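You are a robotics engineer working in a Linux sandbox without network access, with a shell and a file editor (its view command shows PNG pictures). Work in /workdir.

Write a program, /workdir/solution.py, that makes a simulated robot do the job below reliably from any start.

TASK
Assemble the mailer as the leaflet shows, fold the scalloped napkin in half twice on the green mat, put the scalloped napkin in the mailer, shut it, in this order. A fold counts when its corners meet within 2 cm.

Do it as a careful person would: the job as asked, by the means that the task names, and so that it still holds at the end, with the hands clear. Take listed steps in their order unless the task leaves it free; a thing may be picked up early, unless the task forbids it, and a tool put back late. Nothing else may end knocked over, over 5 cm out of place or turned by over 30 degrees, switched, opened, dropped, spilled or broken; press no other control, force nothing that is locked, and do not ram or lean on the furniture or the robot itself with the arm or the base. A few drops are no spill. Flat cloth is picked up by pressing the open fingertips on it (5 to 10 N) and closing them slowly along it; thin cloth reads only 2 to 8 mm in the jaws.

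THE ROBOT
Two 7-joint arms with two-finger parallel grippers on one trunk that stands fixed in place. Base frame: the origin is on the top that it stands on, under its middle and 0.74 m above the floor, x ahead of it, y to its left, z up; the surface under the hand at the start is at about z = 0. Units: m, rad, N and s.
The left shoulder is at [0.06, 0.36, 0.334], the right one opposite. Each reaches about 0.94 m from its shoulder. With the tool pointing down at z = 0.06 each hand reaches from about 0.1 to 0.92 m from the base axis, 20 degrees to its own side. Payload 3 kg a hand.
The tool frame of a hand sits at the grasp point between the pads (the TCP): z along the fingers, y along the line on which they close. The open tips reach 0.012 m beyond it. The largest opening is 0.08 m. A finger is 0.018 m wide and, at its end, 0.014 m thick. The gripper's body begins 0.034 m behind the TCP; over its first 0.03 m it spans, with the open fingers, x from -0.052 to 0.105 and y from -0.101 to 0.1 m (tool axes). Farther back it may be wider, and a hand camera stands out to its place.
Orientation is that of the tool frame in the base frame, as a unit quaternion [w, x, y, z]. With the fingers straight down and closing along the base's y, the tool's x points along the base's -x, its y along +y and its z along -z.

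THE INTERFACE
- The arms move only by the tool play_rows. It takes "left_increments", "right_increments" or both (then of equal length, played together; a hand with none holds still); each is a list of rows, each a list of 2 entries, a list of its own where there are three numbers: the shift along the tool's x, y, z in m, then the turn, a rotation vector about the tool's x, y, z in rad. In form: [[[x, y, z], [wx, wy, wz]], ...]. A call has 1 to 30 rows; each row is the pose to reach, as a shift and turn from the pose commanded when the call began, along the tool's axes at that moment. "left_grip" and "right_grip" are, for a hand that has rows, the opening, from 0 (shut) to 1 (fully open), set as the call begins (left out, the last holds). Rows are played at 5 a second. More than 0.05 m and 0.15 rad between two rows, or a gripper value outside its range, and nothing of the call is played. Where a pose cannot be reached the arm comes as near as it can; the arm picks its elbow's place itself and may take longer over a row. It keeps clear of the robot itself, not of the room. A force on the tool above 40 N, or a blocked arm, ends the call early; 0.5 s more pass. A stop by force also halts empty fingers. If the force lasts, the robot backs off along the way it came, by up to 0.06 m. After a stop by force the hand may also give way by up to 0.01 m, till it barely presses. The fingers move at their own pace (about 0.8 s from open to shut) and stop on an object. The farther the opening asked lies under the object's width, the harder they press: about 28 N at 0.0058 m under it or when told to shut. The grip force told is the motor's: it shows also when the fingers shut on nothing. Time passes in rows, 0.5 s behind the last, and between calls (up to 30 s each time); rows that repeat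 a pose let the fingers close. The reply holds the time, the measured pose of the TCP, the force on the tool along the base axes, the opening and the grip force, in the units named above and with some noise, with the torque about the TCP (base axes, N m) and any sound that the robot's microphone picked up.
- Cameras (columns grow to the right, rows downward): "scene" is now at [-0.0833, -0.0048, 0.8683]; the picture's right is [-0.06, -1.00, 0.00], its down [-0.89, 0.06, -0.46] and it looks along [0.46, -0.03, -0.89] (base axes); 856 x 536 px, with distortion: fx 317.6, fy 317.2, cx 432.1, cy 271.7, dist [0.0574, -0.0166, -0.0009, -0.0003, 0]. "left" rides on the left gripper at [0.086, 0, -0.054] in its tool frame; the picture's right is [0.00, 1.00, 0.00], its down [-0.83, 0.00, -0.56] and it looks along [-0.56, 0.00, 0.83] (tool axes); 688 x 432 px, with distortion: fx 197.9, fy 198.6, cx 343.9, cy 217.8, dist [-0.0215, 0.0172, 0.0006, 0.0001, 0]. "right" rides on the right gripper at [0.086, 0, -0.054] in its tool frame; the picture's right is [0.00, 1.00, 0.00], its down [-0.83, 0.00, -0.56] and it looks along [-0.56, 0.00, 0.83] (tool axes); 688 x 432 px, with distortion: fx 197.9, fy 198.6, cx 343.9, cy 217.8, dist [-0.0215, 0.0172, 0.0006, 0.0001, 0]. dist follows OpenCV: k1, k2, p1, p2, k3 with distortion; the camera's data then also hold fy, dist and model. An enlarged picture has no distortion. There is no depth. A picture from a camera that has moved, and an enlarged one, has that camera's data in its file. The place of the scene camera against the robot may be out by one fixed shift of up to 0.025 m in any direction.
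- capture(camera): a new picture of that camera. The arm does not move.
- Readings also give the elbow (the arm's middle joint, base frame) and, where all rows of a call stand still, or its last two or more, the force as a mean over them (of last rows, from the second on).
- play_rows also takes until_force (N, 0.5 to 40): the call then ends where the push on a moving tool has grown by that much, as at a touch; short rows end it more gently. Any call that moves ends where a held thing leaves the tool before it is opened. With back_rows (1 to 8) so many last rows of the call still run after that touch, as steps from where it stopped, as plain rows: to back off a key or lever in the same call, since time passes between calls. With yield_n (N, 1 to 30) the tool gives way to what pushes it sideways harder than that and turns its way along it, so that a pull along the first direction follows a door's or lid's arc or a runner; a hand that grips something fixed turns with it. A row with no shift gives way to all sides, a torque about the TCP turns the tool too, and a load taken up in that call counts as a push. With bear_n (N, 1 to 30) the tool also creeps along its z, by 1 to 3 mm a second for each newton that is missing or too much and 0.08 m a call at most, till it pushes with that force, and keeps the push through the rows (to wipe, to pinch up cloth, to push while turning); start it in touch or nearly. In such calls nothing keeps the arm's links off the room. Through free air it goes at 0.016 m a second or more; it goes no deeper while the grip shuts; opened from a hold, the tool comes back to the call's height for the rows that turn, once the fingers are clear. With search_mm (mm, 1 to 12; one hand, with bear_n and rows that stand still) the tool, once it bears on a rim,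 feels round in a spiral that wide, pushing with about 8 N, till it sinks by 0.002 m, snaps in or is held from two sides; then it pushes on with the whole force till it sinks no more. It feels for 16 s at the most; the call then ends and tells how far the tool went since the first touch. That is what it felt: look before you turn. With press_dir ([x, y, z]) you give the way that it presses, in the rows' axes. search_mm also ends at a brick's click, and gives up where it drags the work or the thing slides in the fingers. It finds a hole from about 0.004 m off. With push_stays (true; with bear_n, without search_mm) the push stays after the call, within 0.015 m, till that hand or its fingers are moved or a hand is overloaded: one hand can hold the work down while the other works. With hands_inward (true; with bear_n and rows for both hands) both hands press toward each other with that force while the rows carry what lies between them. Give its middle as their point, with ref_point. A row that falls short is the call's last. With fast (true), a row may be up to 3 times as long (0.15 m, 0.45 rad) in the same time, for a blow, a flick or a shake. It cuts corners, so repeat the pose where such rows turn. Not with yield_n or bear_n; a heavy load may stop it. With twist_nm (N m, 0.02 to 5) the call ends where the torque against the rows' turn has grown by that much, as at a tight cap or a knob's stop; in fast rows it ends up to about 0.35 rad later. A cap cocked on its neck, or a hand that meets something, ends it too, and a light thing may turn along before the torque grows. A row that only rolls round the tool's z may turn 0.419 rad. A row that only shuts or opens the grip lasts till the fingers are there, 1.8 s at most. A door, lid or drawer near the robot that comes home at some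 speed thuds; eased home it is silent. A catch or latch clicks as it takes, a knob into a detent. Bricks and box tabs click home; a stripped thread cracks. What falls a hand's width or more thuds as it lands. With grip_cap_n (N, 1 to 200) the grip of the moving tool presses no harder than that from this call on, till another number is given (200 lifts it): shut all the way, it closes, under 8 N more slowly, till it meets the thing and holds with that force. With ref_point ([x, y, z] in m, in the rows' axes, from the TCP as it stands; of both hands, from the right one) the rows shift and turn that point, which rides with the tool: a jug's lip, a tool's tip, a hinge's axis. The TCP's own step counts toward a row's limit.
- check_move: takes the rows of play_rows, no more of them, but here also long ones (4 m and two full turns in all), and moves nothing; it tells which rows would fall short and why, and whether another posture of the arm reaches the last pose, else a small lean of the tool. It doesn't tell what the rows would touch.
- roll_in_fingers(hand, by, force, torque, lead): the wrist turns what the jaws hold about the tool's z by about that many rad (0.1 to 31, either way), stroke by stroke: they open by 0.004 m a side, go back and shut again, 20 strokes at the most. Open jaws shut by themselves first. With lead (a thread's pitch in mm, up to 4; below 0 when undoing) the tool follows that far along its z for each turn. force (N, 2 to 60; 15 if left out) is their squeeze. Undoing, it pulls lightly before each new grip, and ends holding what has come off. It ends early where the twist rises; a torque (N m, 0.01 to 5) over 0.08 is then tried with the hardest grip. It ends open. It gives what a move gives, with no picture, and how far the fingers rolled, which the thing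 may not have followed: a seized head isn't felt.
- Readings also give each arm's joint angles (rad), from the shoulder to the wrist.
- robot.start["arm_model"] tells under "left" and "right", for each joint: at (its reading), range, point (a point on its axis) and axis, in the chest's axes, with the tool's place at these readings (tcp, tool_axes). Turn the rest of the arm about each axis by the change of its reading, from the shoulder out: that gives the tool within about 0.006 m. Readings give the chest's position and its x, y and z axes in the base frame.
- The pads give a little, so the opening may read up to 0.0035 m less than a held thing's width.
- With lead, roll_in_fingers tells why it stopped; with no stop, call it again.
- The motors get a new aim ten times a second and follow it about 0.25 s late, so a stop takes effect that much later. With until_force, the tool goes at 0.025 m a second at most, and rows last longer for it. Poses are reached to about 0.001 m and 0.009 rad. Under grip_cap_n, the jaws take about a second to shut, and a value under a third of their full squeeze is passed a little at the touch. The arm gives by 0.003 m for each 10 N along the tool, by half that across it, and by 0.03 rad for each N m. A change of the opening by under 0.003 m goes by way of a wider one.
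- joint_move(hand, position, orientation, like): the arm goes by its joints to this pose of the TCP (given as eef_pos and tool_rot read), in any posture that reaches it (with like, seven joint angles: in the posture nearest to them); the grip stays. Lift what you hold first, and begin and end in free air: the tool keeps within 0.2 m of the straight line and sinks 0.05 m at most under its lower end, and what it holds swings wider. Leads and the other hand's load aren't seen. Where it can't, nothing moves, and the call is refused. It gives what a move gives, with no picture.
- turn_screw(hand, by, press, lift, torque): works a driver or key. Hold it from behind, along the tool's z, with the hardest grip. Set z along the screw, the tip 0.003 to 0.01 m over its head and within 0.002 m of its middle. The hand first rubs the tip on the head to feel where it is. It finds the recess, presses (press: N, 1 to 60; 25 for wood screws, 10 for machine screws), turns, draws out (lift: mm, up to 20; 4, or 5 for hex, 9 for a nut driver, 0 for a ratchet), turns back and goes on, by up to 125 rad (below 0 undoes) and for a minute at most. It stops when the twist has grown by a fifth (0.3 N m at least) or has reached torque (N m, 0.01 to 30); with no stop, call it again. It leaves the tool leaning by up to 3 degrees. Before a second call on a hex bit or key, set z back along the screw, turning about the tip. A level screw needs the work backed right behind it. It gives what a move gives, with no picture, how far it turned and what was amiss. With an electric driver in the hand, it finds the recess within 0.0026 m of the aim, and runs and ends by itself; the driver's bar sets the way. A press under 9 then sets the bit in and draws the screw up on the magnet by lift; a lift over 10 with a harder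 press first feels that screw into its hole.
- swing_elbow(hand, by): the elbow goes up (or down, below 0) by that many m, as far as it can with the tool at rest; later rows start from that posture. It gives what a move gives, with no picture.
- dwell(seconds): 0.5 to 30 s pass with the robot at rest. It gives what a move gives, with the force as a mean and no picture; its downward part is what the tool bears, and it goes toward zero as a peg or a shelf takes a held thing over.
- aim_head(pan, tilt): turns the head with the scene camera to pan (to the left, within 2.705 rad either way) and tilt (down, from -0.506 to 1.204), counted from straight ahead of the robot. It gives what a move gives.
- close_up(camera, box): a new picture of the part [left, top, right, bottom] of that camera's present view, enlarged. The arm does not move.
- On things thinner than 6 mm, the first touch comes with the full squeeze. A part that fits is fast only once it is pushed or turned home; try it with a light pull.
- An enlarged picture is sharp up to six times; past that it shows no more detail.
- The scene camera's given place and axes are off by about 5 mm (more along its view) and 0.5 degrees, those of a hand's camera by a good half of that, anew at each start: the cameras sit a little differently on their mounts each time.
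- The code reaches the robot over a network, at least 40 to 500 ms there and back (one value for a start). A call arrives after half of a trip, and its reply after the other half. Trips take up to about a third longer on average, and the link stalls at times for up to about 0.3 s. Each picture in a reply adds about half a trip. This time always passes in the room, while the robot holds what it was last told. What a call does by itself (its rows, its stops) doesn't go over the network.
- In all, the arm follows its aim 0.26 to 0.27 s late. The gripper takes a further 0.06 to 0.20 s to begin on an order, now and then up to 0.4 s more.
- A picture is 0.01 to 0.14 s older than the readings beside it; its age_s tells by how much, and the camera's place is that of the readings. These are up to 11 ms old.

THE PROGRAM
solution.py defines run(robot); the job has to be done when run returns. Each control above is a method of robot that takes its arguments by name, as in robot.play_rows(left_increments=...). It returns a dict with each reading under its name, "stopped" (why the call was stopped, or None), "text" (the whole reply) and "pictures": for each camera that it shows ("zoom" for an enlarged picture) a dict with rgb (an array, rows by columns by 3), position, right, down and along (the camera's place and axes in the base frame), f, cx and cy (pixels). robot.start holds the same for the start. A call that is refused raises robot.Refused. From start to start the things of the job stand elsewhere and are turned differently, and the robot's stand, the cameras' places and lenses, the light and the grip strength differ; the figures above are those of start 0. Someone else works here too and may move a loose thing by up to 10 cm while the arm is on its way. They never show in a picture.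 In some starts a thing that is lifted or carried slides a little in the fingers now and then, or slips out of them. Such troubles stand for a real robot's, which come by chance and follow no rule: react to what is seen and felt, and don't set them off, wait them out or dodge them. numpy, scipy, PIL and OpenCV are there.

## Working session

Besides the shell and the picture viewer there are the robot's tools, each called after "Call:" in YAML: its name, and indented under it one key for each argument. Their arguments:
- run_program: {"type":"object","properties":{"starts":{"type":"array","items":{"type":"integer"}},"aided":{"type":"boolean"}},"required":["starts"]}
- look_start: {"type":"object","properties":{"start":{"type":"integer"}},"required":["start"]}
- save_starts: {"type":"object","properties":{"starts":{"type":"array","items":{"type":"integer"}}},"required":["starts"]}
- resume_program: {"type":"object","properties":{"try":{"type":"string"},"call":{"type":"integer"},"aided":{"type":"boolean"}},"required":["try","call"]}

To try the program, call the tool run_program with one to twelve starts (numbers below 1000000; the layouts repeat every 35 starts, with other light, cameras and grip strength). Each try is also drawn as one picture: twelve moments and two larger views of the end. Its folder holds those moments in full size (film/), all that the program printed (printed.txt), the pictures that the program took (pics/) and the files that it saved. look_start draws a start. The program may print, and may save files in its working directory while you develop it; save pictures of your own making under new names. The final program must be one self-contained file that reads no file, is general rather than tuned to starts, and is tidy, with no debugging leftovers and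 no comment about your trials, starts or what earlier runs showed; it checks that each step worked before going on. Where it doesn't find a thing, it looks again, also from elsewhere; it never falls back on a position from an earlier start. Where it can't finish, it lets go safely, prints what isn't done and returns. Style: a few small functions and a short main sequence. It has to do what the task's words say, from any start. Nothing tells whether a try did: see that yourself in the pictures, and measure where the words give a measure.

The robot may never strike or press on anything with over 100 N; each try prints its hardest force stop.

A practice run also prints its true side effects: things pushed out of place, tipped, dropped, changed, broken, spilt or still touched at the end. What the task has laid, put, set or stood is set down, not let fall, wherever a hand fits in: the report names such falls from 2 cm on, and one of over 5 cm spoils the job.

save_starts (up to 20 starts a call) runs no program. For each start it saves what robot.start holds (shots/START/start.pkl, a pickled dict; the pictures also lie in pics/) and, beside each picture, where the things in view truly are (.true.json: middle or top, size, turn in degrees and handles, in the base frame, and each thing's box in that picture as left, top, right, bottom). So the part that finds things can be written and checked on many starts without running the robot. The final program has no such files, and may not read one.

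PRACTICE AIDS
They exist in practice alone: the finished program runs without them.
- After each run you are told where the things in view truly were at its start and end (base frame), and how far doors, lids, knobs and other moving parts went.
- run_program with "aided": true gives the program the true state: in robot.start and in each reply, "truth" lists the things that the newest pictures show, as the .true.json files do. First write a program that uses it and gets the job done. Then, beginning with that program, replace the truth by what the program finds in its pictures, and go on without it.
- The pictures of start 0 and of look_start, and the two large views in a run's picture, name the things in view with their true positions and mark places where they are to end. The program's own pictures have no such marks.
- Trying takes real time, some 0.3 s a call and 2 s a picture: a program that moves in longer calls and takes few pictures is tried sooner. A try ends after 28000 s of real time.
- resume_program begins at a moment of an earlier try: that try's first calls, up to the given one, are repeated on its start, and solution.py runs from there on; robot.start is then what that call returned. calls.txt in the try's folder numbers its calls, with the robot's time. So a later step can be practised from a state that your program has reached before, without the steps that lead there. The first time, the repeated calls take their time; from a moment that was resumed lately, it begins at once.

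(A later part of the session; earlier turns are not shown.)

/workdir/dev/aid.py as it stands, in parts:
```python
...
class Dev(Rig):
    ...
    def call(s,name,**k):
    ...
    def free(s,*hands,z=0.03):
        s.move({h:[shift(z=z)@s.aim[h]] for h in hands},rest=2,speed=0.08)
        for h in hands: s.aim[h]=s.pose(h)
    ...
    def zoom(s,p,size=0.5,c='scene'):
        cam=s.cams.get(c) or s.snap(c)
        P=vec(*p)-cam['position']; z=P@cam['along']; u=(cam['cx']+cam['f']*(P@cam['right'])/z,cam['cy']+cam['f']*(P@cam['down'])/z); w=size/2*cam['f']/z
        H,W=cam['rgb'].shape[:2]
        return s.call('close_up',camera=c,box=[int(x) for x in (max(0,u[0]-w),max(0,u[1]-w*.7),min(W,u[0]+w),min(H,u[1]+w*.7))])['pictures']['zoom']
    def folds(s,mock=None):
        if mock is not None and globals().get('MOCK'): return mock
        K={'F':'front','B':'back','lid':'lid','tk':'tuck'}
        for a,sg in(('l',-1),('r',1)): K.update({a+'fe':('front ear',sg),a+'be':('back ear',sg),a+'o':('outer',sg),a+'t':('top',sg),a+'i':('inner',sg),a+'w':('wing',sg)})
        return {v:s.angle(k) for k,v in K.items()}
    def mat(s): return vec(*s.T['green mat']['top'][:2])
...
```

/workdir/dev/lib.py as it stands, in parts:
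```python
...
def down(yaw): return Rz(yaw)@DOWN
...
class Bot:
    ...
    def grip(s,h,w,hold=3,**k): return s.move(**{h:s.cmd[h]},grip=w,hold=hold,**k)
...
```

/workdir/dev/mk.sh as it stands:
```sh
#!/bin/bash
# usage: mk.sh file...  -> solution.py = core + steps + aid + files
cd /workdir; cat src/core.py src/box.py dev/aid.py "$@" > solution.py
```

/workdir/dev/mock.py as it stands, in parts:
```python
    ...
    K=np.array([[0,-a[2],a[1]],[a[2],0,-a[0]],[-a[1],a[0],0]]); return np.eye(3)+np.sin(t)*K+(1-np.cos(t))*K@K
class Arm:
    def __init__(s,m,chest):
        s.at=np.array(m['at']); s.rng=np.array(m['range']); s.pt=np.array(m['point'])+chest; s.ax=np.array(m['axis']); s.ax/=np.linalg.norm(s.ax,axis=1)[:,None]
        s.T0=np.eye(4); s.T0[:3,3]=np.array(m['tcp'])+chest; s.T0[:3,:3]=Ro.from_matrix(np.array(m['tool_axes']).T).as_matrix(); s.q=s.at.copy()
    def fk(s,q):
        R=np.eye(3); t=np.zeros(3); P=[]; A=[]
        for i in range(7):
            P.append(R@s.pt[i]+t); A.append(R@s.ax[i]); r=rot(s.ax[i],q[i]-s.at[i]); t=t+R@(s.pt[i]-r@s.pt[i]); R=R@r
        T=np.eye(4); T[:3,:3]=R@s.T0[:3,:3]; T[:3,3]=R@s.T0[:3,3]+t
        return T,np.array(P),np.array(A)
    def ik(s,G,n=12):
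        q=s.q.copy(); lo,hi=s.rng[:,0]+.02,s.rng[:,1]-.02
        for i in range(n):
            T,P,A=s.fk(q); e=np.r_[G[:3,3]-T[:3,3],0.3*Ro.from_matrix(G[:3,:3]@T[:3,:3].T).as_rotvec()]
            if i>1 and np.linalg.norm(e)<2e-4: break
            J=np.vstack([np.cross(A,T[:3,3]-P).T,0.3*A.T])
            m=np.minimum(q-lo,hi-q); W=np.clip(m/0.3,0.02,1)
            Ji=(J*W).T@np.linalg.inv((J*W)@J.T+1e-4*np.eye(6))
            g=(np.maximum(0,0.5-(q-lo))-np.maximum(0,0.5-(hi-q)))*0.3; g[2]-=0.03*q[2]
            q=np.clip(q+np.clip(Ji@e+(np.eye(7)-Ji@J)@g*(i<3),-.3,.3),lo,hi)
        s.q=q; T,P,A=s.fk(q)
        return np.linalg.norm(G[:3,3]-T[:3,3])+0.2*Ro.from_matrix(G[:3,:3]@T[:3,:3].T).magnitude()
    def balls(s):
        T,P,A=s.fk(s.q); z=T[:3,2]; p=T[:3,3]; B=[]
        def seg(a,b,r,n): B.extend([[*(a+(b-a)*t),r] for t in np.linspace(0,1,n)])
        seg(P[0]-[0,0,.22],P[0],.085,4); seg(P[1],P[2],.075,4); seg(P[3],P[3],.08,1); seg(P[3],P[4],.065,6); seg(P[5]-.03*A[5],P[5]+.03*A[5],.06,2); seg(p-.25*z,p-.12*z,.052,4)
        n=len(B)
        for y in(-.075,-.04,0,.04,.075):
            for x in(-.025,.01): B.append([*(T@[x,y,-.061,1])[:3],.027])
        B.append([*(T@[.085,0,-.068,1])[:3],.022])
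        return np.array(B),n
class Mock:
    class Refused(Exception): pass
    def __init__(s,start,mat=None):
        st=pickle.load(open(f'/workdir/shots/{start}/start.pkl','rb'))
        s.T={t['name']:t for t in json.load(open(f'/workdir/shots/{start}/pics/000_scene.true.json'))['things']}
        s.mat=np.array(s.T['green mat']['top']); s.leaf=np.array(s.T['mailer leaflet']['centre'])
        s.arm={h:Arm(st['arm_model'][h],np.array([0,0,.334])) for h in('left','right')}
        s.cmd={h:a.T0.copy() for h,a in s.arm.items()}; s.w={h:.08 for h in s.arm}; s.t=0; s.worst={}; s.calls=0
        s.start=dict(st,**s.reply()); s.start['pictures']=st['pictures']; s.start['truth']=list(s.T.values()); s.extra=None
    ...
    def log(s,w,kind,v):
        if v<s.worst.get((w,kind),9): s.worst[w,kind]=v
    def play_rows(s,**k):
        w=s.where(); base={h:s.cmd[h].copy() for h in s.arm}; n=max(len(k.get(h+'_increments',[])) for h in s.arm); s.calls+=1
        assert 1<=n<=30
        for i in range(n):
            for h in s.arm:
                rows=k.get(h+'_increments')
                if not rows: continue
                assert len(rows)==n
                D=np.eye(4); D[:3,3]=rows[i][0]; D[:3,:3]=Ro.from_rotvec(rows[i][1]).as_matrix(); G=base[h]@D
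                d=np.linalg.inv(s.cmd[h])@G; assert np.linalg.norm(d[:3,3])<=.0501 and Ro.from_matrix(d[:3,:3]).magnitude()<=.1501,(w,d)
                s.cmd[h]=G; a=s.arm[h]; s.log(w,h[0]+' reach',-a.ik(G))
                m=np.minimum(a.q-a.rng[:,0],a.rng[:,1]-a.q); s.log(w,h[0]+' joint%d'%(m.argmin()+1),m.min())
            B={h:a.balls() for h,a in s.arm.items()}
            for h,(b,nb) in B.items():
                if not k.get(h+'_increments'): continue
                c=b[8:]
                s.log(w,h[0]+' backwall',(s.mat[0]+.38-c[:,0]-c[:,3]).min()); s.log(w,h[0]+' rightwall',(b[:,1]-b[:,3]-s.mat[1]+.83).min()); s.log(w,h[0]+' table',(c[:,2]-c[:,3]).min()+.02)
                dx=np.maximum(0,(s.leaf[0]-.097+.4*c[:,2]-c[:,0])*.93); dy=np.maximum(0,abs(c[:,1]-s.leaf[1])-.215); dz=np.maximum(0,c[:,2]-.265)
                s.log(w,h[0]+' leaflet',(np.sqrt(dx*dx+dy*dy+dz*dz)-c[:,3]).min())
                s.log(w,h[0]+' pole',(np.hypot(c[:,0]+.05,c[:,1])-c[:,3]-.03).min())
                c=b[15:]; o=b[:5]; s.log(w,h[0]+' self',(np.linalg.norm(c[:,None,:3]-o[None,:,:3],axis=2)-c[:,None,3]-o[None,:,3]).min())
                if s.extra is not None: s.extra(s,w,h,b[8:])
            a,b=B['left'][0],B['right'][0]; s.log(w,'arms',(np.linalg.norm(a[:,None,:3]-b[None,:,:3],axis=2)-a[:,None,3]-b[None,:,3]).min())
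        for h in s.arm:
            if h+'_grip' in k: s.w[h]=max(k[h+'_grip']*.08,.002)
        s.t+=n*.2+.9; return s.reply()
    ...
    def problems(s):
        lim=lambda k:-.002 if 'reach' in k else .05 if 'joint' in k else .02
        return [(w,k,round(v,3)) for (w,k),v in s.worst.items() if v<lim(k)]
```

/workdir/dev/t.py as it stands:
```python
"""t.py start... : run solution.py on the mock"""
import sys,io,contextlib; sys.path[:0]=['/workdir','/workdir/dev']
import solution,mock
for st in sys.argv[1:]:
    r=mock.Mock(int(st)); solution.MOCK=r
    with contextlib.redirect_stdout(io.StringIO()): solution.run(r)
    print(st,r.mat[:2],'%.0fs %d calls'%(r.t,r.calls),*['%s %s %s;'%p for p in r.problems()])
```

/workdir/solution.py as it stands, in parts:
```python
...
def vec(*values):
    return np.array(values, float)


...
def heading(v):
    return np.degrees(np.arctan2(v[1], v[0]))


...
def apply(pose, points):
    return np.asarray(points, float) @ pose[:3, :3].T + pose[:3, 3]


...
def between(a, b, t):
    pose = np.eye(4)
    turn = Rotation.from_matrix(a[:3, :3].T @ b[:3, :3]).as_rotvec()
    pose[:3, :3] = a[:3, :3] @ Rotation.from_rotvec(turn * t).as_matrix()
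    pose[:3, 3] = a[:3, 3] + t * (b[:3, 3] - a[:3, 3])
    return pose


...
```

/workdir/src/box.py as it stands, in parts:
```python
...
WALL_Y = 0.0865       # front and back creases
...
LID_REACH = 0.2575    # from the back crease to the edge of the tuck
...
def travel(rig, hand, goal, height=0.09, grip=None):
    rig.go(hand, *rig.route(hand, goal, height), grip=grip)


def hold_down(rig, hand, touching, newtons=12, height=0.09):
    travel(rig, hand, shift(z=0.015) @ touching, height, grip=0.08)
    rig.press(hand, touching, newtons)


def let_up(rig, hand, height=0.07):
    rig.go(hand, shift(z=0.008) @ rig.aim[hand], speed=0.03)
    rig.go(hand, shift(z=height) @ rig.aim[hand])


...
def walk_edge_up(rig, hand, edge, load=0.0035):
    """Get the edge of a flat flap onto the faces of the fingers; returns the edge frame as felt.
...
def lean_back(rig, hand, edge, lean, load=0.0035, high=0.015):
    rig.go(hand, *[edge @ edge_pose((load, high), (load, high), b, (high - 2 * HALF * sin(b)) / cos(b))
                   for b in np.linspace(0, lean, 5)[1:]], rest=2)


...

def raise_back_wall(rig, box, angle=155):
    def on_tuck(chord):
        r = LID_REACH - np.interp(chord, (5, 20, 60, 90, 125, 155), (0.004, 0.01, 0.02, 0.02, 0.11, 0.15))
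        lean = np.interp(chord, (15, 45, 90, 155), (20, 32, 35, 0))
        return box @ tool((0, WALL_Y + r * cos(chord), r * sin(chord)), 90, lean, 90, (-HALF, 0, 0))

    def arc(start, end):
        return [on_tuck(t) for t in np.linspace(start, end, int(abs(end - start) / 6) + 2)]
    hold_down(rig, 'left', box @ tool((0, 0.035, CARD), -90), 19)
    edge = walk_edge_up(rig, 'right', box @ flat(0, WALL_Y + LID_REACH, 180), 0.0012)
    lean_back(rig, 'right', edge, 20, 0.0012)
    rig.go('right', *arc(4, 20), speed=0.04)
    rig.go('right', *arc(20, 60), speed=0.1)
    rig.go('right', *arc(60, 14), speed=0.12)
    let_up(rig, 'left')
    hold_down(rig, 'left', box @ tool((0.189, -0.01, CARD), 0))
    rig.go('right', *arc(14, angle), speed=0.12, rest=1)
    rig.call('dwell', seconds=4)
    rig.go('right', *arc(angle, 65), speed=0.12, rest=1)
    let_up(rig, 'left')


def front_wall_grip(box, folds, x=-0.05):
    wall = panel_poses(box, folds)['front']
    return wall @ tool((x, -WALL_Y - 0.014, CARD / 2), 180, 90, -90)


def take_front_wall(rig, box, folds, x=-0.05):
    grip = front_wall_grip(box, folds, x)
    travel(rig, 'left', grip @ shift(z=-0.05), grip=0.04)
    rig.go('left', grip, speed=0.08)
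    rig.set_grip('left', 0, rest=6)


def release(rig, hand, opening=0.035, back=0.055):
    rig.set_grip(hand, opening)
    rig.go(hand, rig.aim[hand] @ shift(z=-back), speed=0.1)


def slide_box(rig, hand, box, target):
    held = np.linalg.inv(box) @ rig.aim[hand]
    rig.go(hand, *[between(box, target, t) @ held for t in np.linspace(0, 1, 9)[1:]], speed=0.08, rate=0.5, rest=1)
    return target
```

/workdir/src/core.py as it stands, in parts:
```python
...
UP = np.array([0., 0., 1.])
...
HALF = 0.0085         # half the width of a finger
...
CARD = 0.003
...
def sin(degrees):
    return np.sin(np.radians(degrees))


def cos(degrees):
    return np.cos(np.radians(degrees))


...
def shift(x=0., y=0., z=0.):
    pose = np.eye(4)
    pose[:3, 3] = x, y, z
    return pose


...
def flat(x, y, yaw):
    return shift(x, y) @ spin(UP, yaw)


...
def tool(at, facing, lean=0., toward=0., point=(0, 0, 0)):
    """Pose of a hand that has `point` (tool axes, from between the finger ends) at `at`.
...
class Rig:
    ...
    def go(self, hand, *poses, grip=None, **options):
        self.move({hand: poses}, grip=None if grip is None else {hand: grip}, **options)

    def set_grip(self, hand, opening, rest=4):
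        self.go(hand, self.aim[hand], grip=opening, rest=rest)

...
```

Call:
resume_program:
  try: "032_start12"
  call: 54

```text
start 12: the program ran to its end; ended at 124 s after 3 calls; force stops 0; side effects: post box flap is still touched; picture: runs/033_start12/film.png
truly, at the start (base frame, m): mailer middle [0.408, -0.252, 0.002], turned 174.0 degrees; scalloped napkin middle [0.366, 0.179, 0.003], its own corners [[0.237, 0.301, 0.004], [0.243, 0.056, 0.004], [0.49, 0.061, 0.004], [0.484, 0.305, 0.004]], 100% lying open; green mat top [0.37, 0.18, 0.003], turned -90.0 degrees; mailer inside top [0.408, -0.256, 0.003], turned 174.0 degrees; mailer leaflet middle [0.639, 0.206, 0.133], turned -88.0 degrees; mailer left outer wall middle [0.53, -0.265, 0.002], turned to 0.0 degrees (shut 90.0, open 0.0); mailer back wall middle [0.396, -0.362, 0.002], turned to -0.0 degrees (shut 90.0, open 0.0); mailer left wall top middle [0.557, -0.269, 0.002], turned to 0.0 degrees (shut 90.0, open 0.0); mailer front wall middle [0.421, -0.142, 0.002], turned to 0.0 degrees (shut 90.0, open 0.0); mailer left back ear middle [0.529, -0.375, 0.002], turned to 0.0 degrees (shut 90.0, open 0.0); mailer left inner wall middle [0.584, -0.271, 0.002], turned to 0.0 degrees (shut 90.0, open 0.0); mailer left front ear middle [0.553, -0.158, 0.002], turned to -0.0 degrees (shut 90.0, open 0.0); mailer right outer wall middle [0.287, -0.238, 0.002], turned to 0.0 degrees (shut 90.0, open 0.0); mailer right wall top middle [0.259, -0.235, 0.002], turned to 0.0 degrees (shut 90.0, open 0.0); mailer right back ear middle [0.263, -0.346, 0.002], turned to 0.0 degrees (shut 90.0, open 0.0); mailer right front ear middle [0.287, -0.128, 0.002], turned to -0.0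 degrees (shut 90.0, open 0.0)
truly, at the end (base frame, m): mailer middle [0.403, -0.146, 0.002], turned 173.0 degrees; scalloped napkin middle [0.366, 0.179, 0.003], its own corners [[0.237, 0.301, 0.004], [0.243, 0.056, 0.004], [0.49, 0.061, 0.004], [0.484, 0.305, 0.004]], 100% lying open; mailer inside top [0.402, -0.15, 0.003], turned 173.0 degrees; mailer tuck flap middle [0.361, -0.468, 0.015], turned to 0.6 degrees (shut 90.0, open 0.0); mailer back wall middle [0.389, -0.256, 0.002], turned to 1.6 degrees (shut 90.0, open 0.0); mailer left outer wall middle [0.524, -0.162, 0.002], turned to 0.3 degrees (shut 90.0, open 0.0); mailer right outer wall middle [0.281, -0.131, 0.002], turned to 0.4 degrees (shut 90.0, open 0.0); mailer front wall middle [0.414, -0.054, 0.024], turned to 74.7 degrees (shut 90.0, open 0.0); mailer lid middle [0.375, -0.364, 0.008], turned to 2.0 degrees (shut 90.0, open 0.0); mailer left back ear middle [0.522, -0.272, 0.002], turned to 0.0 degrees (shut 90.0, open 0.0); mailer right back ear middle [0.256, -0.238, 0.002], turned to 0.1 degrees (shut 90.0, open 0.0); mailer left wall top middle [0.551, -0.165, 0.002], turned to -0.0 degrees (shut 90.0, open 0.0); mailer right wall top middle [0.254, -0.127, 0.002], turned to -0.0 degrees (shut 90.0, open 0.0); mailer right lid wing middle [0.271, -0.356, 0.009], turned to 0.1 degrees (shut 90.0, open 0.0); mailer left lid wing middle [0.478, -0.382, 0.009], turned to 0.0 degrees (shut 90.0, open 0.0); mailer left inner wall middle [0.578, -0.169, 0.002], turned to -0.0 degrees (shut 90.0, open 0.0)
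truly, parts that move: mailer left outer wall turns from 90 (shut) to 0 (open) degrees: 0 at the start, 0 to 0.4 on the way, 0.3 at the end; mailer back wall turns from 90 (shut) to 0 (open) degrees: -0 at the start, -0 to 2.2 on the way, 1.6 at the end; mailer left wall top turns from 90 (shut) to 0 (open) degrees: 0 at the start, 0 to 0 on the way, -0 at the end; mailer front wall turns from 90 (shut) to 0 (open) degrees: 0 at the start, 0 to 74.7 on the way, 74.7 at the end; mailer left back ear turns from 90 (shut) to 0 (open) degrees: 0 at the start, 0 to 0 on the way, 0 at the end; mailer left inner wall turns from 90 (shut) to 0 (open) degrees: 0 at the start, 0 to 0 on the way, -0 at the end; mailer left front ear turns from 90 (shut) to 0 (open) degrees: -0 at the start, -0.1 to -0 on the way, -0.1 at the end; mailer right outer wall turns from 90 (shut) to 0 (open) degrees: 0 at the start, 0 to 0.4 on the way, 0.4 at the end
clock: 120.5
left_eef_pos: [0.3982, -0.1872, 0.0154]
left_tool_rot: [-0.001, 0.753, 0.658, 0.0]
left_ft_force: [0.7, 0.2, 0.6]
left_torque: [0.0, -0.05, -0.02]
left_gripper_width: 0.0801
left_gripper_force: 0.0
left_joint angles: [0.674, 0.822, 0.354, 1.782, -0.454, 0.621, -0.405]
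left_elbow: [0.2636, 0.1601, 0.4907]
right_eef_pos: [0.3549, -0.4987, 0.0163]
right_tool_rot: [0.111, -0.655, 0.741, 0.098]
right_ft_force: [0.5, 0.5, 0.6]
right_torque: [0.01, 0.02, 0.03]
right_gripper_width: 0.0799
right_gripper_force: 0.0
right_joint angles: [-1.358, 0.412, 0.695, 2.817, -0.038, 0.162, -2.093]
right_elbow: [0.1518, -0.5288, 0.5975]
right joints allow a turn about the tool's z of: [4.887, -2.443]
the right forearm leant on something, up to 94 N
chest position: [0.0, -0.0001, 0.334]
chest axes: [[1.0, -0.0002, -0.0001], [0.0002, 1.0, -0.0003], [0.0001, 0.0003, 1.0]]
head pan, tilt: [-0.112, 1.086]
hardest press of base, trunk or arm so far: 69 N
stops so far: 1
stopped in row 5 (right hand): the arm was blocked (forearm on something outside); the commanded pose is now the measured one
```

```bash
cd /workdir; python3 - <<'EOF'
s=open('dev/mock.py').read()
s=s.replace("; g[2]-=0.03*q[2]","; g[2]-=s.pull*q[2]")
s=s.replace("class Arm:\n","class Arm:\n    pull=0.003\n")
s=s.replace("s.q=s.at.copy()\n","s.q=s.at.copy(); s.inw=-np.sign(s.pt[0][1])*np.sign(s.fk(np.array([0,0,0,1.5,0,1.5,0.]))[2][5][1])\n")
s=s.replace("seg(P[3],P[3],.08,1);","seg(P[3]-.055*A[3],P[3]+.055*A[3],.065,2); o=.075*s.inw*A[5]; seg(P[5]+o+.15*(P[3]-P[5])/.39,P[5]+o,.05,3);")
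s=s.replace("c=b[15:]; o=b[:5]","c=b[19:]; o=b[:5]")
open('dev/mock.py','w').write(s)

s=open('src/box.py').read()
a=s.index("def raise_back_wall"); b=s.index("def front_wall_grip")
s=s[:a]+'''def lid_arc(box, start, end):
    """Poses of a hand behind the lid that take it from one slope to another."""
    poses = []
    for slope in np.linspace(start, end, int(abs(end - start) / 6) + 2):
        r = LID_REACH - np.interp(slope, (5, 20, 60, 102, 130, 155), (0.004, 0.01, 0.02, 0.02, 0.11, 0.14))
        lean = np.interp(slope, (15, 45, 100, 130, 155), (20, 10, 20, 20, 15))
        poses.append(box @ tool((0, WALL_Y + r * cos(slope), r * sin(slope)), 90, lean, 90, (-HALF, 0, 0)))
    return poses


def raise_back_wall(rig, box):
    hold_down(rig, 'left', box @ tool((0, -0.04, CARD), 90), 18)
    edge = walk_edge_up(rig, 'right', box @ flat(0, WALL_Y + LID_REACH, 180), 0.0006)
    lean_back(rig, 'right', edge, 20, 0.0006)
    rig.go('right', *lid_arc(box, 4, 20), speed=0.04)
    rig.go('right', *lid_arc(box, 20, 102), speed=0.12, rest=1)
    rig.call('dwell', seconds=3)
    rig.go('right', *lid_arc(box, 102, 42), speed=0.12)
    let_up(rig, 'left')


def side_hold(box, side):
    return box @ tool((0.189 * side, -0.005, CARD), 90 - 90 * side)


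def crease_back_wall(rig, box, angle=155):
    hold_down(rig, 'left', side_hold(box, -1))
    travel(rig, 'right', lid_arc(box, 42, 42)[0], 0.2)
    rig.go('right', *lid_arc(box, 42, angle), speed=0.12, rest=1)
    rig.call('dwell', seconds=4)
    rig.go('right', *lid_arc(box, angle, 70), speed=0.12, rest=1)


'''+s[b:]
open('src/box.py','w').write(s)
EOF
cat > dev/f2.py <<'EOF'
def run(robot):
    r=Dev(robot); mat=r.mat()
    box=r.box(flat(mat[0]+0.03,mat[1]-0.33,172))
    take_front_wall(r,box,r.folds({'front':75}),0.04)
    box=slide_box(r,'left',box,flat(mat[0]-0.04,mat[1]-0.345,215)); release(r,'left')
    box=r.box(box)
    raise_back_wall(r,box)
    r.zoom(box[:3,3]+UP*0.05,0.6)
    box=r.box(box)
    r.go('right',box@shift(y=0.02,z=0.12)@np.linalg.inv(box)@r.aim['right'])
    take_front_wall(r,box,r.folds({'front':75}),-0.04)
    box=slide_box(r,'left',box,flat(mat[0],mat[1]-0.42,250)); release(r,'left')
    box=r.box(box)
    crease_back_wall(r,box)
    r.zoom(box[:3,3]+UP*0.05,0.6)
EOF
bash dev/mk.sh dev/f2.py; python3 dev/t.py 12; python3 -c "
import json
for s in range(35):
    T={t['name']:t for t in json.load(open(f'shots/{s}/pics/000_scene.true.json'))['things']}
    m=T['green mat']['top']; l=T['mailer leaflet']; print(s,m[:2],round(l['centre'][0]-m[0],3),round(l['centre'][1]-m[1]-.21,3),l['yaw'],end=' | ')
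"
```

```text
12 [0.37 0.18] 107s 36 calls travel:1 l pole 0.018; slide_box:2 l pole -0.013; release:1 l pole -0.013; release:2 l pole -0.004; travel:1 r backwall 0.007; crease_back_wall:3 r backwall 0.007; crease_back_wall:3 arms 0.007; crease_back_wall:5 arms 0.007;
0 [0.37, 0.08] 0.277 -0.227 -90.0 | 1 [0.37, 0.03] 0.258 -0.167 -91.0 | 2 [0.37, 0.18] 0.258 -0.167 -88.0 | 3 [0.37, 0.18] 0.272 -0.195 -91.0 | 4 [0.32, 0.13] 0.274 -0.222 -89.0 | 5 [0.37, 0.13] 0.27 -0.209 -88.0 | 6 [0.32, 0.08] 0.279 -0.28 -90.0 | 7 [0.32, 0.13] 0.262 -0.171 -87.0 | 8 [0.37, 0.23] 0.261 -0.198 -88.0 | 9 [0.32, 0.13] 0.268 -0.214 -91.0 | 10 [0.37, 0.18] 0.264 -0.163 -87.0 | 11 [0.32, 0.13] 0.26 -0.223 -91.0 | 12 [0.37, 0.18] 0.269 -0.184 -88.0 | 13 [0.32, 0.13] 0.264 -0.166 -89.0 | 14 [0.37, 0.18] 0.272 -0.137 -90.0 | 15 [0.37, 0.08] 0.271 -0.181 -89.0 | 16 [0.37, 0.18] 0.261 -0.194 -87.0 | 17 [0.32, 0.13] 0.263 -0.161 -86.0 | 18 [0.37, 0.18] 0.257 -0.191 -89.0 | 19 [0.37, 0.08] 0.273 -0.18 -90.0 | 20 [0.32, 0.03] 0.275 -0.188 -90.0 | 21 [0.37, 0.08] 0.262 -0.182 -90.0 | 22 [0.37, 0.28] 0.267 -0.206 -89.0 | 23 [0.37, 0.18] 0.264 -0.138 -87.0 | 24 [0.37, 0.03] 0.278 -0.156 -89.0 | 25 [0.37, 0.08] 0.271 -0.167 -89.0 | 26 [0.32, 0.13] 0.273 -0.17 -88.0 | 27 [0.37, 0.23] 0.27 -0.175 -89.0 | 28 [0.37, 0.18] 0.272 -0.156 -89.0 | 29 [0.37, 0.13] 0.259 -0.2 -89.0 | 30 [0.37, 0.18] 0.262 -0.143 -86.0 | 31 [0.37, 0.18] 0.271 -0.198 -92.0 | 32 [0.37, 0.18] 0.267 -0.194 -92.0 | 33 [0.37, 0.18] 0.264 -0.208 -86.0 | 34 [0.32, 0.13] 0.263 -0.19 -87.0 | 
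```

```bash
cd /workdir; sed -i 's/flat(mat\[0\],mat\[1\]-0.42,250)/flat(mat[0]-0.025,mat[1]-0.42,245)/' dev/f2.py; bash dev/mk.sh dev/f2.py; python3 dev/t.py 12
```

```text
12 [0.37 0.18] 106s 36 calls slide_box:2 l pole -0.005; release:1 l pole -0.005; release:2 l pole 0.004; crease_back_wall:3 arms 0.003; crease_back_wall:5 arms 0.003;
```

Call:
resume_program:
  try: "031_start12"
  call: 41
  aided: true

```text
start 12: the program ran to its end; ended at 199 s after 41 calls; force stops 0; side effects: post box left inner is still touched; picture: runs/034_start12/film.png
truly, at the start (base frame, m): mailer middle [0.408, -0.252, 0.002], turned 174.0 degrees; scalloped napkin middle [0.366, 0.179, 0.003], its own corners [[0.237, 0.301, 0.004], [0.243, 0.056, 0.004], [0.49, 0.061, 0.004], [0.484, 0.305, 0.004]], 100% lying open; green mat top [0.37, 0.18, 0.003], turned -90.0 degrees; mailer inside top [0.408, -0.256, 0.003], turned 174.0 degrees; mailer leaflet middle [0.639, 0.206, 0.133], turned -88.0 degrees; mailer left outer wall middle [0.53, -0.265, 0.002], turned to 0.0 degrees (shut 90.0, open 0.0); mailer back wall middle [0.396, -0.362, 0.002], turned to -0.0 degrees (shut 90.0, open 0.0); mailer left wall top middle [0.557, -0.269, 0.002], turned to 0.0 degrees (shut 90.0, open 0.0); mailer front wall middle [0.421, -0.142, 0.002], turned to 0.0 degrees (shut 90.0, open 0.0); mailer left back ear middle [0.529, -0.375, 0.002], turned to 0.0 degrees (shut 90.0, open 0.0); mailer left inner wall middle [0.584, -0.271, 0.002], turned to 0.0 degrees (shut 90.0, open 0.0); mailer left front ear middle [0.553, -0.158, 0.002], turned to -0.0 degrees (shut 90.0, open 0.0); mailer right outer wall middle [0.287, -0.238, 0.002], turned to 0.0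 degrees (shut 90.0, open 0.0); mailer right wall top middle [0.259, -0.235, 0.002], turned to 0.0 degrees (shut 90.0, open 0.0); mailer right back ear middle [0.263, -0.346, 0.002], turned to 0.0 degrees (shut 90.0, open 0.0); mailer right front ear middle [0.287, -0.128, 0.002], turned to -0.0 degrees (shut 90.0, open 0.0)
truly, at the end (base frame, m): mailer middle [0.344, -0.241, 0.002], turned -115.0 degrees; scalloped napkin middle [0.366, 0.179, 0.003], its own corners [[0.237, 0.301, 0.004], [0.243, 0.056, 0.004], [0.49, 0.061, 0.004], [0.484, 0.305, 0.004]], 100% lying open; green mat top [0.37, 0.18, 0.003], turned -90.0 degrees; mailer inside top [0.348, -0.243, 0.003], turned -115.0 degrees; mailer left inner wall middle [0.419, -0.081, 0.002], turned to 0.1 degrees (shut 90.0, open 0.0); mailer left wall top middle [0.408, -0.105, 0.002], turned to -0.1 degrees (shut 90.0, open 0.0); mailer left outer wall middle [0.396, -0.13, 0.002], turned to -0.0 degrees (shut 90.0, open 0.0); mailer left front ear middle [0.317, -0.081, 0.023], turned to -0.1 degrees (shut 90.0, open 0.0); mailer left back ear middle [0.5, -0.166, 0.004], turned to 0.1 degrees (shut 90.0, open 0.0); mailer tuck flap middle [0.62, -0.369, 0.092], turned to 1.3 degrees (shut 90.0, open 0.0); mailer lid middle [0.535, -0.329, 0.044], turned to 22.1 degrees (shut 90.0, open 0.0); mailer front wall middle [0.26, -0.202, 0.024], turned to 74.6 degrees (shut 90.0, open 0.0); mailer right lid wing middle [0.495, -0.426, 0.047], turned to 0.0 degrees (shut 90.0, open 0.0); mailer left lid wing middle [0.583, -0.237, 0.047], turned to 0.1 degrees (shut 90.0, open 0.0); mailer back wall middle [0.445, -0.288, 0.004], turned to 4.9 degrees (shut 90.0, open 0.0); mailer right back ear middle [0.387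, -0.408, 0.004], turned to 0.1 degrees (shut 90.0, open 0.0)
truly, parts that move: mailer left outer wall turns from 90 (shut) to 0 (open) degrees: 0 at the start, 0 to 0.4 on the way, -0 at the end; mailer back wall turns from 90 (shut) to 0 (open) degrees: -0 at the start, -0 to 10.7 on the way, 4.9 at the end; mailer left wall top turns from 90 (shut) to 0 (open) degrees: 0 at the start, -0.1 to 0 on the way, -0.1 at the end; mailer front wall turns from 90 (shut) to 0 (open) degrees: 0 at the start, 0 to 74.7 on the way, 74.6 at the end; mailer left back ear turns from 90 (shut) to 0 (open) degrees: 0 at the start, 0 to 0.1 on the way, 0.1 at the end; mailer left inner wall turns from 90 (shut) to 0 (open) degrees: 0 at the start, 0 to 0.1 on the way, 0.1 at the end; mailer left front ear turns from 90 (shut) to 0 (open) degrees: -0 at the start, -0.1 to -0 on the way, -0.1 at the end; mailer right outer wall turns from 90 (shut) to 0 (open) degrees: 0 at the start, 0 to 0.5 on the way, 0.5 at the end
#1 95s travel:1 M=(402,-151,2,172,0) F=75 L[-1,0,-1] w40
#2 97s take_fron:3
#3 100s take_fron:4 L[0,0,0] w2
#4 104s slide_box:2 M=(329,-165,2,-145,0) L[0,0,5] w2
#5 106s release:1 L[0,0,0] w35
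#6 108s release:2
#7 112s travel:1 L[0,0,0] w80
#8 113s hold_down:2
#9 115s hold_down:2 M=(329,-166,2,-145,0) L[-4,8,24] w80
#10 118s travel:1 L[-3,9,24] w80 R[0,0,0] w80
#11 120s walk_edge:7 L[-3,8,24] w80 R[1,0,1] w80
#12 123s walk_edge:9 L[-4,8,24] w80 R[3,-2,1] w80
#13 125s walk_edge:17 L[-4,8,23] w80 R[4,-5,0] w80
#14 127s walk_edge:17 B=2 lid=2 L[-3,8,23] w80 R[2,-4,2] w80
#15 129s walk_edge:17 L[-2,8,23] w80 R[4,-5,0] w80
#16 132s walk_edge:17 L[-4,8,23] w80 R[3,-7,0] w80
#17 134s lean_back:1 L[-2,7,23] w80 R[0,-1,1] w80
#18 137s raise_bac:4 B=11 lid=15 tk=2 L[-2,8,23] w80 R[3,-7,2] w80
#19 142s raise_bac:5 M=(330,-167,2,-145,0) B=4 L[-2,5,23] w80
#20 146s raise_bac:6 L[-2,4,22] w80
#21 150s raise_bac:7 lid=20 L[-2,5,22] w80
#22 151s let_up:1 L[1,0,5] w80
#23 152s let_up:2 M=(329,-167,2,-145,0)
#26 156s run:9
#27 159s travel:1 L[0,1,0] w40
#28 161s take_fron:3
#29 164s take_fron:4 M=(330,-167,2,-145,0) L[0,1,0] w2
#30 167s slide_box:2 M=(344,-240,2,-115,0)
#31 169s release:1 L[1,0,0] w35
#32 171s release:2
#33 173s travel:1 lid=22 L[0,1,0] w80
#34 175s hold_down:2
#35 177s hold_down:2 M=(344,-241,2,-115,0) L[-4,5,14] w80
#36 179s travel:1 L[-3,3,14] w80
#37 186s crease_ba:3 L[-4,4,14] w80
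#38 188s crease_ba:3 L[-4,4,14] w80
#39 193s crease_ba:4 L[-3,5,13] w80
#40 198s crease_ba:5 L[-3,5,13] w80
```

```bash
cd /workdir
python3 - <<'EOF'
s=open('src/box.py').read()
a=s.index("def raise_back_wall"); b=s.index("def side_hold")
s=s[:a]+'''def take_front_wall(rig, box, x=-0.05):
    """Grip the front wall upright with the left hand."""
    travel(rig, 'left', box @ tool((x, -WALL_Y - 0.01, 0.06), 180), grip=0.08)
    rig.go('left', box @ tool((x, -WALL_Y - 0.01, 0.012), 180), speed=0.08)
    rig.go('left', box @ tool((x, -WALL_Y, 0.012), 180), grip=0.06, speed=0.02)
    rig.go('left', rig.aim['left'], grip=0.03, rest=1)
    rig.set_grip('left', 0, rest=4)


def raise_back_wall(rig, box, angle=100):
    """Swing the base up round the back crease while the back wall is held down."""
    def swung(start, end):
        return [box @ shift(0, 2 * WALL_Y * (1 - cos(t)), 2 * WALL_Y * sin(t)) @ held
                for t in np.linspace(start, end, int(abs(end - start) / 6) + 2)]
    press = box @ tool((0.055, 0.11, CARD), 90, 30, 90, (HALF, 0, 0))
    travel(rig, 'right', shift(z=0.015) @ press, grip=0)
    rig.press('right', press, 15)
    take_front_wall(rig, box)
    held = np.linalg.inv(box) @ rig.aim['left']
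    for a in (20,40,70): rig.go('left', *swung(a-20-10*(a>50), a), speed=0.08)
    rig.go('left', *swung(70, angle), speed=0.08, rest=1)
    rig.call('dwell', seconds=3)
    rig.go('left', *swung(angle, 55), speed=0.1)
    rig.go('right', shift(z=0.008) @ rig.aim['right'], speed=0.03)
    rig.go('right', box @ tool((0.055, 0.2, 0.08), 90, 15, 90), box @ tool((0.03, 0.29, 0.16), 90))
    rig.go('left', *swung(55, 0), speed=0.1, rest=1)


'''+s[b:]
a=s.index("def front_wall_grip"); b=s.index("def release")
s=s[:a]+s[b:]
s=s.replace("def release(rig, hand, opening=0.035, back=0.055)","def release(rig, hand, opening=0.08, back=0.05)")
s=s.replace("lid_arc(box, 42, 42)[0], 0.2)","lid_arc(box, 45, 45)[0], 0.2, grip=0.05)").replace("lid_arc(box, 42, angle)","lid_arc(box, 45, angle)")
s=s.replace("(5, 20, 60, 102, 130, 155), (0.004, 0.01, 0.02, 0.02, 0.11, 0.14))","(45, 60, 102, 130, 155), (0.015, 0.02, 0.03, 0.11, 0.14))").replace("(15, 45, 100, 130, 155), (20, 10, 20, 20, 15)","(45, 100, 130, 155), (10, 20, 20, 15)")
open('src/box.py','w').write(s)
EOF
cat > dev/f2.py <<'EOF'
def run(robot):
    r=Dev(robot); mat=r.mat()
    r.free('left','right',z=0.06); r.go('right',shift(z=0.1,y=-0.1)@r.aim['right'])
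    box=r.box()
    take_front_wall(r,box)
    box=slide_box(r,'left',box,flat(mat[0]-0.03,mat[1]-0.345,210)); release(r,'left')
    r.zoom(box[:3,3]+UP*0.05,0.6)
    box=r.box(box)
    raise_back_wall(r,box)
    r.zoom(box[:3,3]+UP*0.05,0.6)
    box=r.box(box)
    box=slide_box(r,'left',box,flat(mat[0]-0.025,mat[1]-0.42,245)); release(r,'left')
    box=r.box(box)
    crease_back_wall(r,box)
    r.zoom(box[:3,3]+UP*0.05,0.6)
EOF
bash dev/mk.sh dev/f2.py; python3 dev/t.py 12
```

```text
12 [0.37 0.18] 92s 35 calls raise_back_wall:10 arms -0.041; raise_back_wall:11 arms -0.054; raise_back_wall:13 arms -0.053; raise_back_wall:14 arms -0.004; raise_back_wall:15 arms 0.014;
```

```bash
cd /workdir; python3 - <<'EOF'
s=open('dev/mock.py').read()
s=s.replace("""s.log(w,'arms',(np.linalg.norm(a[:,None,:3]-b[None,:,:3],axis=2)-a[:,None,3]-b[None,:,3]).min())""","""D=np.linalg.norm(a[:,None,:3]-b[None,:,:3],axis=2)-a[:,None,3]-b[None,:,3]; i,j=np.unravel_index(D.argmin(),D.shape)
            if D.min()<s.worst.get((w,'arms'),9): s.pair[w]=NAMES[i]+'/'+NAMES[j]
            s.log(w,'arms',D.min())""")
s=s.replace("s.worst={};","s.worst={}; s.pair={};").replace("class Mock:","NAMES=['base']*4+['upper']*4+['elbow']*2+['bulge']*3+['fore']*6+['j6']*2+['wrist']*4+['body']*10+['cam']\nclass Mock:")
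s=s.replace("return [(w,k,round(v,3))","return [(w,k+(' '+s.pair[w] if k=='arms' else ''),round(v,3))")
open('dev/mock.py','w').write(s)
EOF
python3 dev/t.py 12; python3 - <<'EOF'
import sys,json,numpy as np; sys.path[:0]=['/workdir','/workdir/dev']
import mock
np.set_printoptions(precision=2,suppress=True,linewidth=200)
L=[json.loads(l) for l in open('/workdir/runs/034_start12/joints.jsonl')]
m=mock.Mock(12)
for h in('left','right'):
    last=None
    for r in L:
        q=np.array(r[h+'_joint angles'])
        if last is None or abs(q-last).max()>.25: print(h[0],r['clock'],np.array(r[h+'_eef_pos']),q,np.array(r[h+'_elbow'])); last=q
EOF
```

```text
12 [0.37 0.18] 92s 35 calls raise_back_wall:10 arms body/bulge -0.041; raise_back_wall:11 arms body/bulge -0.054; raise_back_wall:13 arms body/bulge -0.053; raise_back_wall:14 arms body/bulge -0.004; raise_back_wall:15 arms body/bulge 0.014;
l 95.0 [ 0.38 -0.04  0.07] [-0.08  0.58  0.79  2.41 -0.76  0.24 -1.94] [0.29 0.32 0.56]
l 103.9 [ 0.24 -0.11  0.03] [ 1.29  0.52 -0.19  2.42 -0.7  -0.08 -0.69] [0.14 0.15 0.57]
l 111.8 [ 0.31 -0.13  0.03] [ 0.53  0.66  0.53  2.14 -0.68  0.52 -2.52] [0.26 0.2  0.54]
l 159.3 [ 0.3  -0.06  0.07] [ 0.97  0.33 -0.03  2.57 -0.58 -0.03 -1.  ] [0.16 0.21 0.61]
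l 166.8 [ 0.28 -0.16  0.03] [ 1.5   0.61 -0.3   2.23 -0.19  0.14 -0.55] [0.1  0.12 0.55]
l 173.4 [ 0.42 -0.07  0.03] [ 0.96  0.57 -0.08  2.16  0.1   0.41 -1.21] [0.2  0.17 0.55]
r 95.0 [ 0.39 -0.44  0.17] [-0.36 -0.33  0.13  2.91  0.08  0.57 -1.76] [ 0.04 -0.34  0.66]
r 118.1 [ 0.54 -0.46  0.03] [-0.31  0.45  0.09  2.41 -0.14  0.29 -2.33] [ 0.26 -0.42  0.58]
r 134.1 [ 0.53 -0.45  0.01] [-0.58  0.57  0.31  2.22  0.08  0.65 -2.55] [ 0.27 -0.47  0.56]
r 142.4 [ 0.36 -0.21  0.24] [-0.2  -0.55  0.54  2.77  0.67  1.1  -2.32] [-0.03 -0.3   0.64]
r 149.8 [ 0.49 -0.39  0.17] [-0.48 -0.02  0.37  2.53  0.21  0.77 -2.47] [ 0.14 -0.37  0.65]
r 155.5 [ 0.5  -0.41  0.29] [-0.56 -0.2   0.39  2.36  0.23  1.12 -2.49] [ 0.09 -0.34  0.66]
r 178.9 [ 0.59 -0.36  0.17] [-0.44  0.3   0.45  2.13 -0.07  0.93 -2.67] [ 0.22 -0.4   0.61]
r 185.9 [ 0.34 -0.24  0.12] [-0.27 -0.13  0.61  2.82  0.47  0.75 -2.78] [ 0.1  -0.32  0.65]
r 187.8 [ 0.33 -0.24  0.06] [-0.24  0.09  0.63  2.88  0.37  0.39 -2.68] [ 0.17 -0.34  0.64]
r 197.9 [ 0.51 -0.32  0.23] [-0.46 -0.04  0.52  2.35  0.16  1.06 -2.75] [ 0.13 -0.35  0.65]
```

```bash
cd /workdir; sed -i 's/(0.055, 0.11, CARD), 90, 30, 90/(0.08, 0.11, CARD), 90, 28, 90/; s/def take_front_wall(rig, box, x=-0.05)/def take_front_wall(rig, box, x=-0.075)/; s/def raise_back_wall(rig, box, angle=100)/def raise_back_wall(rig, box, angle=90)/; s/tool((0.055, 0.2, 0.08)/tool((0.08, 0.2, 0.08)/' src/box.py
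for p in "0.03,mat[1]-0.345,210" "0.0,mat[1]-0.36,210" "0.03,mat[1]-0.36,240" "0.0,mat[1]-0.36,240" "0.03,mat[1]-0.38,265"; do sed "s/0.03,mat\[1\]-0.345,210/$p/" dev/f2.py > /tmp/f.py;  bash dev/mk.sh /tmp/f.py; echo $p; python3 dev/t.py 12; done
```

```text
0.03,mat[1]-0.345,210
12 [0.37 0.18] 91s 35 calls raise_back_wall:10 arms body/bulge -0.016; raise_back_wall:11 arms body/bulge -0.019; raise_back_wall:13 arms body/bulge -0.02; raise_back_wall:14 arms body/bulge 0.009;
0.0,mat[1]-0.36,210
12 [0.37 0.18] 91s 35 calls raise_back_wall:10 arms body/bulge -0.015; raise_back_wall:11 arms body/bulge -0.018; raise_back_wall:13 arms body/bulge -0.018; raise_back_wall:14 arms body/bulge 0.009;
0.03,mat[1]-0.36,240
12 [0.37 0.18] 91s 35 calls raise_back_wall:10 arms body/bulge -0.015; raise_back_wall:11 arms body/bulge -0.019; raise_back_wall:13 arms body/bulge -0.019; raise_back_wall:14 arms body/bulge 0.009;
0.0,mat[1]-0.36,240
12 [0.37 0.18] 91s 35 calls raise_back_wall:10 arms body/bulge -0.013; raise_back_wall:11 arms body/bulge -0.016; raise_back_wall:13 arms body/bulge -0.016; raise_back_wall:14 arms body/bulge 0.01;
0.03,mat[1]-0.38,265
12 [0.37 0.18] 93s 35 calls travel:1 r backwall 0.017; raise_back_wall:10 arms body/bulge -0.016; raise_back_wall:11 arms body/bulge -0.02; raise_back_wall:13 arms body/bulge -0.02; raise_back_wall:14 arms wrist/bulge 0.007; raise_back_wall:15 r backwall 0.017; raise_back_wall:15 arms wrist/bulge 0.013; raise_back_wall:16 arms wrist/bulge 0.02;
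```

```bash
cd /workdir; bash dev/mk.sh dev/f2.py; cat > /tmp/d.py <<'EOF'
import sys,io,contextlib; sys.path[:0]=['/workdir','/workdir/dev']
import solution,mock,numpy as np
r=mock.Mock(12); solution.MOCK=r
old=r.dwell
def dw(seconds):
    B=np.linalg.inv(solution.flat(r.mat[0]-.03,r.mat[1]-.345,210))
    for h,a in r.arm.items():
        b,_=a.balls(); print(h,a.q.round(2))
        for n,p in zip(mock.NAMES,b):
            if n in('bulge','j6','cam','elbow','wrist'): print('  ',n,solution.apply(B,p[:3]).round(3))
    sys.exit()
r.dwell=dw; solution.Dev.verbose=False
solution.run(r)
EOF
python3 /tmp/d.py
```

```text
left [ 0.67  0.58  0.36  1.64 -0.23  0.97 -1.51]
   elbow [-0.028 -0.359  0.567]
   elbow [-0.135 -0.368  0.546]
   bulge [-0.006 -0.145  0.463]
   bulge [-0.005 -0.075  0.434]
   bulge [-0.005 -0.006  0.404]
   j6 [-0.05  -0.003  0.404]
   j6 [-0.11   0.     0.404]
   wrist [-0.075  0.087  0.447]
   wrist [-0.075  0.087  0.404]
   wrist [-0.075  0.087  0.361]
   wrist [-0.075  0.087  0.317]
   cam [-0.16   0.087  0.265]
right [ 0.93  0.4  -0.71  2.78  1.33  0.75 -3.16]
   elbow [0.167 0.059 0.615]
   elbow [ 0.139 -0.044  0.587]
   bulge [0.032 0.083 0.375]
   bulge [0.018 0.106 0.304]
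   bulge [0.003 0.129 0.234]
   j6 [0.108 0.127 0.235]
   j6 [0.048 0.128 0.234]
   wrist [0.08  0.226 0.231]
   wrist [0.08  0.205 0.193]
   wrist [0.08  0.185 0.155]
   wrist [0.08  0.165 0.116]
   cam [0.08  0.215 0.031]
```

```bash
cd /workdir; cat > dev/geo.py <<'EOF'
"""quick static checks of hand poses"""
import sys; sys.path[:0]=['/workdir','/workdir/dev']
import numpy as np, mock
from solution import *
M=mock.Mock(12)
def solve(h,G,q=None):
    a=M.arm[h]; a.pull=0.02
    if q is None:
        sg=1 if h=='left' else -1; d=G[:3,3]-0.2*G[:3,2]-vec(.06,.36*sg,0); r=np.hypot(*d[:2])
        best=None
        a.q=np.array([0,0.2,0,2.3,0,0.7,0.]); T=a.fk(a.q)[0]
        up=shift(0,0,.0)@G
        mid=tool((G[0,3],G[1,3],G[2,3]+.1),heading(d)+180-45*sg); 
        for t in np.linspace(0,1,6)[1:]: a.ik(between(T,mid,t),4)
        for t in np.linspace(0,1,7)[1:]: a.ik(between(mid,G,t),4)
    else: a.q=q.copy()
    e=a.ik(G,15); return e,a.q.copy(),a.balls()[0]
def apart(a,b): return (np.linalg.norm(a[:,None,:3]-b[None,:,:3],axis=2)-a[:,None,3]-b[None,:,3]).min()
EOF
cat > /tmp/d.py <<'EOF'
import sys; sys.path[:0]=['/workdir/dev']
from geo import *
for B in (flat(.34,-.165,210),flat(.38,-.33,210),flat(.36,-.2,250)):
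  print()
  L=[solve('left',B@tool((-0.075,2*WALL_Y*(1-cos(t))-WALL_Y,2*WALL_Y*sin(t)+.012),180,sl,180))[2] for t in(80,95) for sl in (0,12)]
  for lean,tw in((0,0),(15,90),(15,135),(15,45),(25,90),(25,60),(25,120),(35,90),(35,60),(35,120)):
    e,q,b=solve('right',B@tool((0.08,0.11,CARD),90,lean,tw,(HALF,0,0)))
    print(lean,tw,round(e,3),q.round(1),[round(apart(l,b),3) for l in L])
EOF
python3 /tmp/d.py | sed 's/np.float64//g'
```

```text
0 0 0.0 [-1.3 -0.7  2.1  2.9  1.8  0.6 -3. ] [(-0.002), (0.017), (0.004), (0.019)]
15 90 0.0 [-1.6 -0.6  2.1  2.8  1.6  0.8 -3.1] [(-0.029), (-0.003), (-0.037), (-0.001)]
15 135 0.0 [-1.7 -0.5  2.2  2.8  1.2  0.6 -2.8] [(-0.037), (-0.006), (-0.033), (-0.003)]
15 45 0.0 [-1.4 -0.7  2.   2.9  2.   0.8 -3.3] [(-0.015), (0.015), (-0.017), (0.021)]
25 90 0.0 [-1.8 -0.5  2.1  2.8  1.5  0.9 -3.2] [(-0.021), (-0.005), (-0.033), (-0.007)]
25 60 0.0 [-1.7 -0.6  2.   2.9  1.8  1.  -3.4] [(0.008), (0.024), (-0.017), (0.012)]
25 120 0.0 [-0.7  0.4  0.7  2.8 -0.1  0.4 -2. ] [(0.021), (0.034), (-0.001), (0.015)]
35 90 0.0 [-0.9  0.4  0.8  2.8  0.5  0.4 -2.7] [(0.025), (0.041), (0.025), (0.041)]
35 60 0.0 [-1.1  0.5  1.   2.9  1.2  0.2 -3.5] [(0.033), (0.049), (0.028), (0.044)]
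35 120 0.0 [-0.5  0.4  0.5  2.7  0.2  0.6 -2.3] [(-0.0), (0.015), (-0.001), (0.015)]

0 0 0.0 [-0.3  0.3  0.1  2.9  0.3 -0.1 -2.6] [(-0.017), (0.027), (-0.029), (-0.058)]
15 90 0.0 [ 0.   0.3 -0.3  2.7  0.8  0.4 -3.1] [(-0.019), (0.004), (-0.016), (-0.059)]
15 135 0.0 [-0.   0.3 -0.2  2.8  0.2  0.4 -2.5] [(-0.033), (0.007), (-0.019), (-0.054)]
15 45 0.0 [-0.3  0.3  0.1  2.8  1.2  0.2 -3.6] [(-0.007), (0.009), (0.002), (-0.038)]
25 90 0.0 [ 0.1  0.4 -0.4  2.6  0.7  0.7 -3.1] [(-0.018), (-0.001), (0.003), (-0.029)]
25 60 0.0 [ 0.1  0.3 -0.5  2.7  1.1  0.6 -3.5] [(0.004), (0.021), (0.034), (0.001)]
25 120 0.0 [-0.   0.3 -0.3  2.6  0.3  0.6 -2.7] [(-0.024), (-0.007), (-0.023), (-0.061)]
35 90 0.0 [ 0.1  0.4 -0.5  2.5  0.7  0.9 -3.2] [(-0.009), (0.006), (0.032), (-0.004)]
35 60 0.0 [-0.2  0.4 -0.3  2.6  1.   0.8 -3.5] [(0.036), (0.052), (0.074), (0.037)]
35 120 0.0 [-0.   0.4 -0.3  2.5  0.3  0.9 -2.7] [(-0.039), (-0.023), (-0.018), (-0.043)]

0 0 0.0 [-0.   0.4  0.1  2.7 -0.4  0.1 -2.4] [(0.051), (0.067), (0.051), (0.067)]
15 90 0.0 [-0.1  0.4  0.2  2.6  0.1  0.4 -2.8] [(0.009), (0.025), (0.01), (0.026)]
15 135 0.0 [ 0.   0.4  0.1  2.6 -0.3  0.5 -2.4] [(0.005), (0.02), (0.003), (0.019)]
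15 45 0.0 [-0.2  0.4  0.3  2.7  0.5  0.3 -3.2] [(0.014), (0.03), (0.014), (0.03)]
25 90 0.0 [-0.1  0.4  0.1  2.5  0.2  0.7 -2.9] [(0.001), (0.017), (0.001), (0.017)]
25 60 0.0 [-0.1  0.4  0.2  2.6  0.5  0.6 -3.3] [(0.02), (0.036), (0.02), (0.036)]
25 120 0.0 [ 0.   0.4  0.1  2.5 -0.1  0.7 -2.6] [(-0.01), (0.006), (-0.011), (0.005)]
35 90 0.0 [-0.1  0.5  0.1  2.3  0.2  0.9 -2.9] [(-0.001), (0.015), (-0.002), (0.014)]
35 60 0.0 [-0.1  0.4  0.1  2.5  0.6  0.8 -3.4] [(0.038), (0.053), (0.036), (0.052)]
35 120 0.0 [ 0.   0.5  0.1  2.3 -0.1  0.9 -2.6] [(-0.03), (-0.014), (-0.03), (-0.014)]
```

```bash
cd /workdir; sed -i 's/(0.08, 0.11, CARD), 90, 28, 90/(0.08, 0.11, CARD + 0.002), 90, 28, 68/; s/def raise_back_wall(rig, box, angle=90)/def raise_back_wall(rig, box, angle=80)/; s/0.012), 180)/0.013), 180, 10, 180)/; s/0.06), 180), grip=0.08/0.06), 180, 10, 180), grip=0.08/; s/swung(angle, 55)/swung(angle, 45)/; s/swung(55, 0)/swung(45, 0)/; s/lid_arc(box, 45, /lid_arc(box, 35, /; s/lid_arc(box, 35, 45)/lid_arc(box, 35, 35)/; s/(45, 60, 102, 130, 155), (0.015,/(35, 60, 102, 130, 155), (0.012,/' src/box.py; sed -i 's/flat(mat\[0\]-0.025,mat\[1\]-0.42,245)/flat(mat[0]-0.025,mat[1]-0.42,232)/; s/0.03,mat\[1\]-0.345,210/0.0,mat[1]-0.36,220/' dev/f2.py; bash dev/mk.sh dev/f2.py; python3 dev/t.py 12
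```

```text
12 [0.37 0.18] 91s 35 calls raise_back_wall:11 arms body/bulge 0.016; raise_back_wall:13 arms body/bulge 0.016;
```

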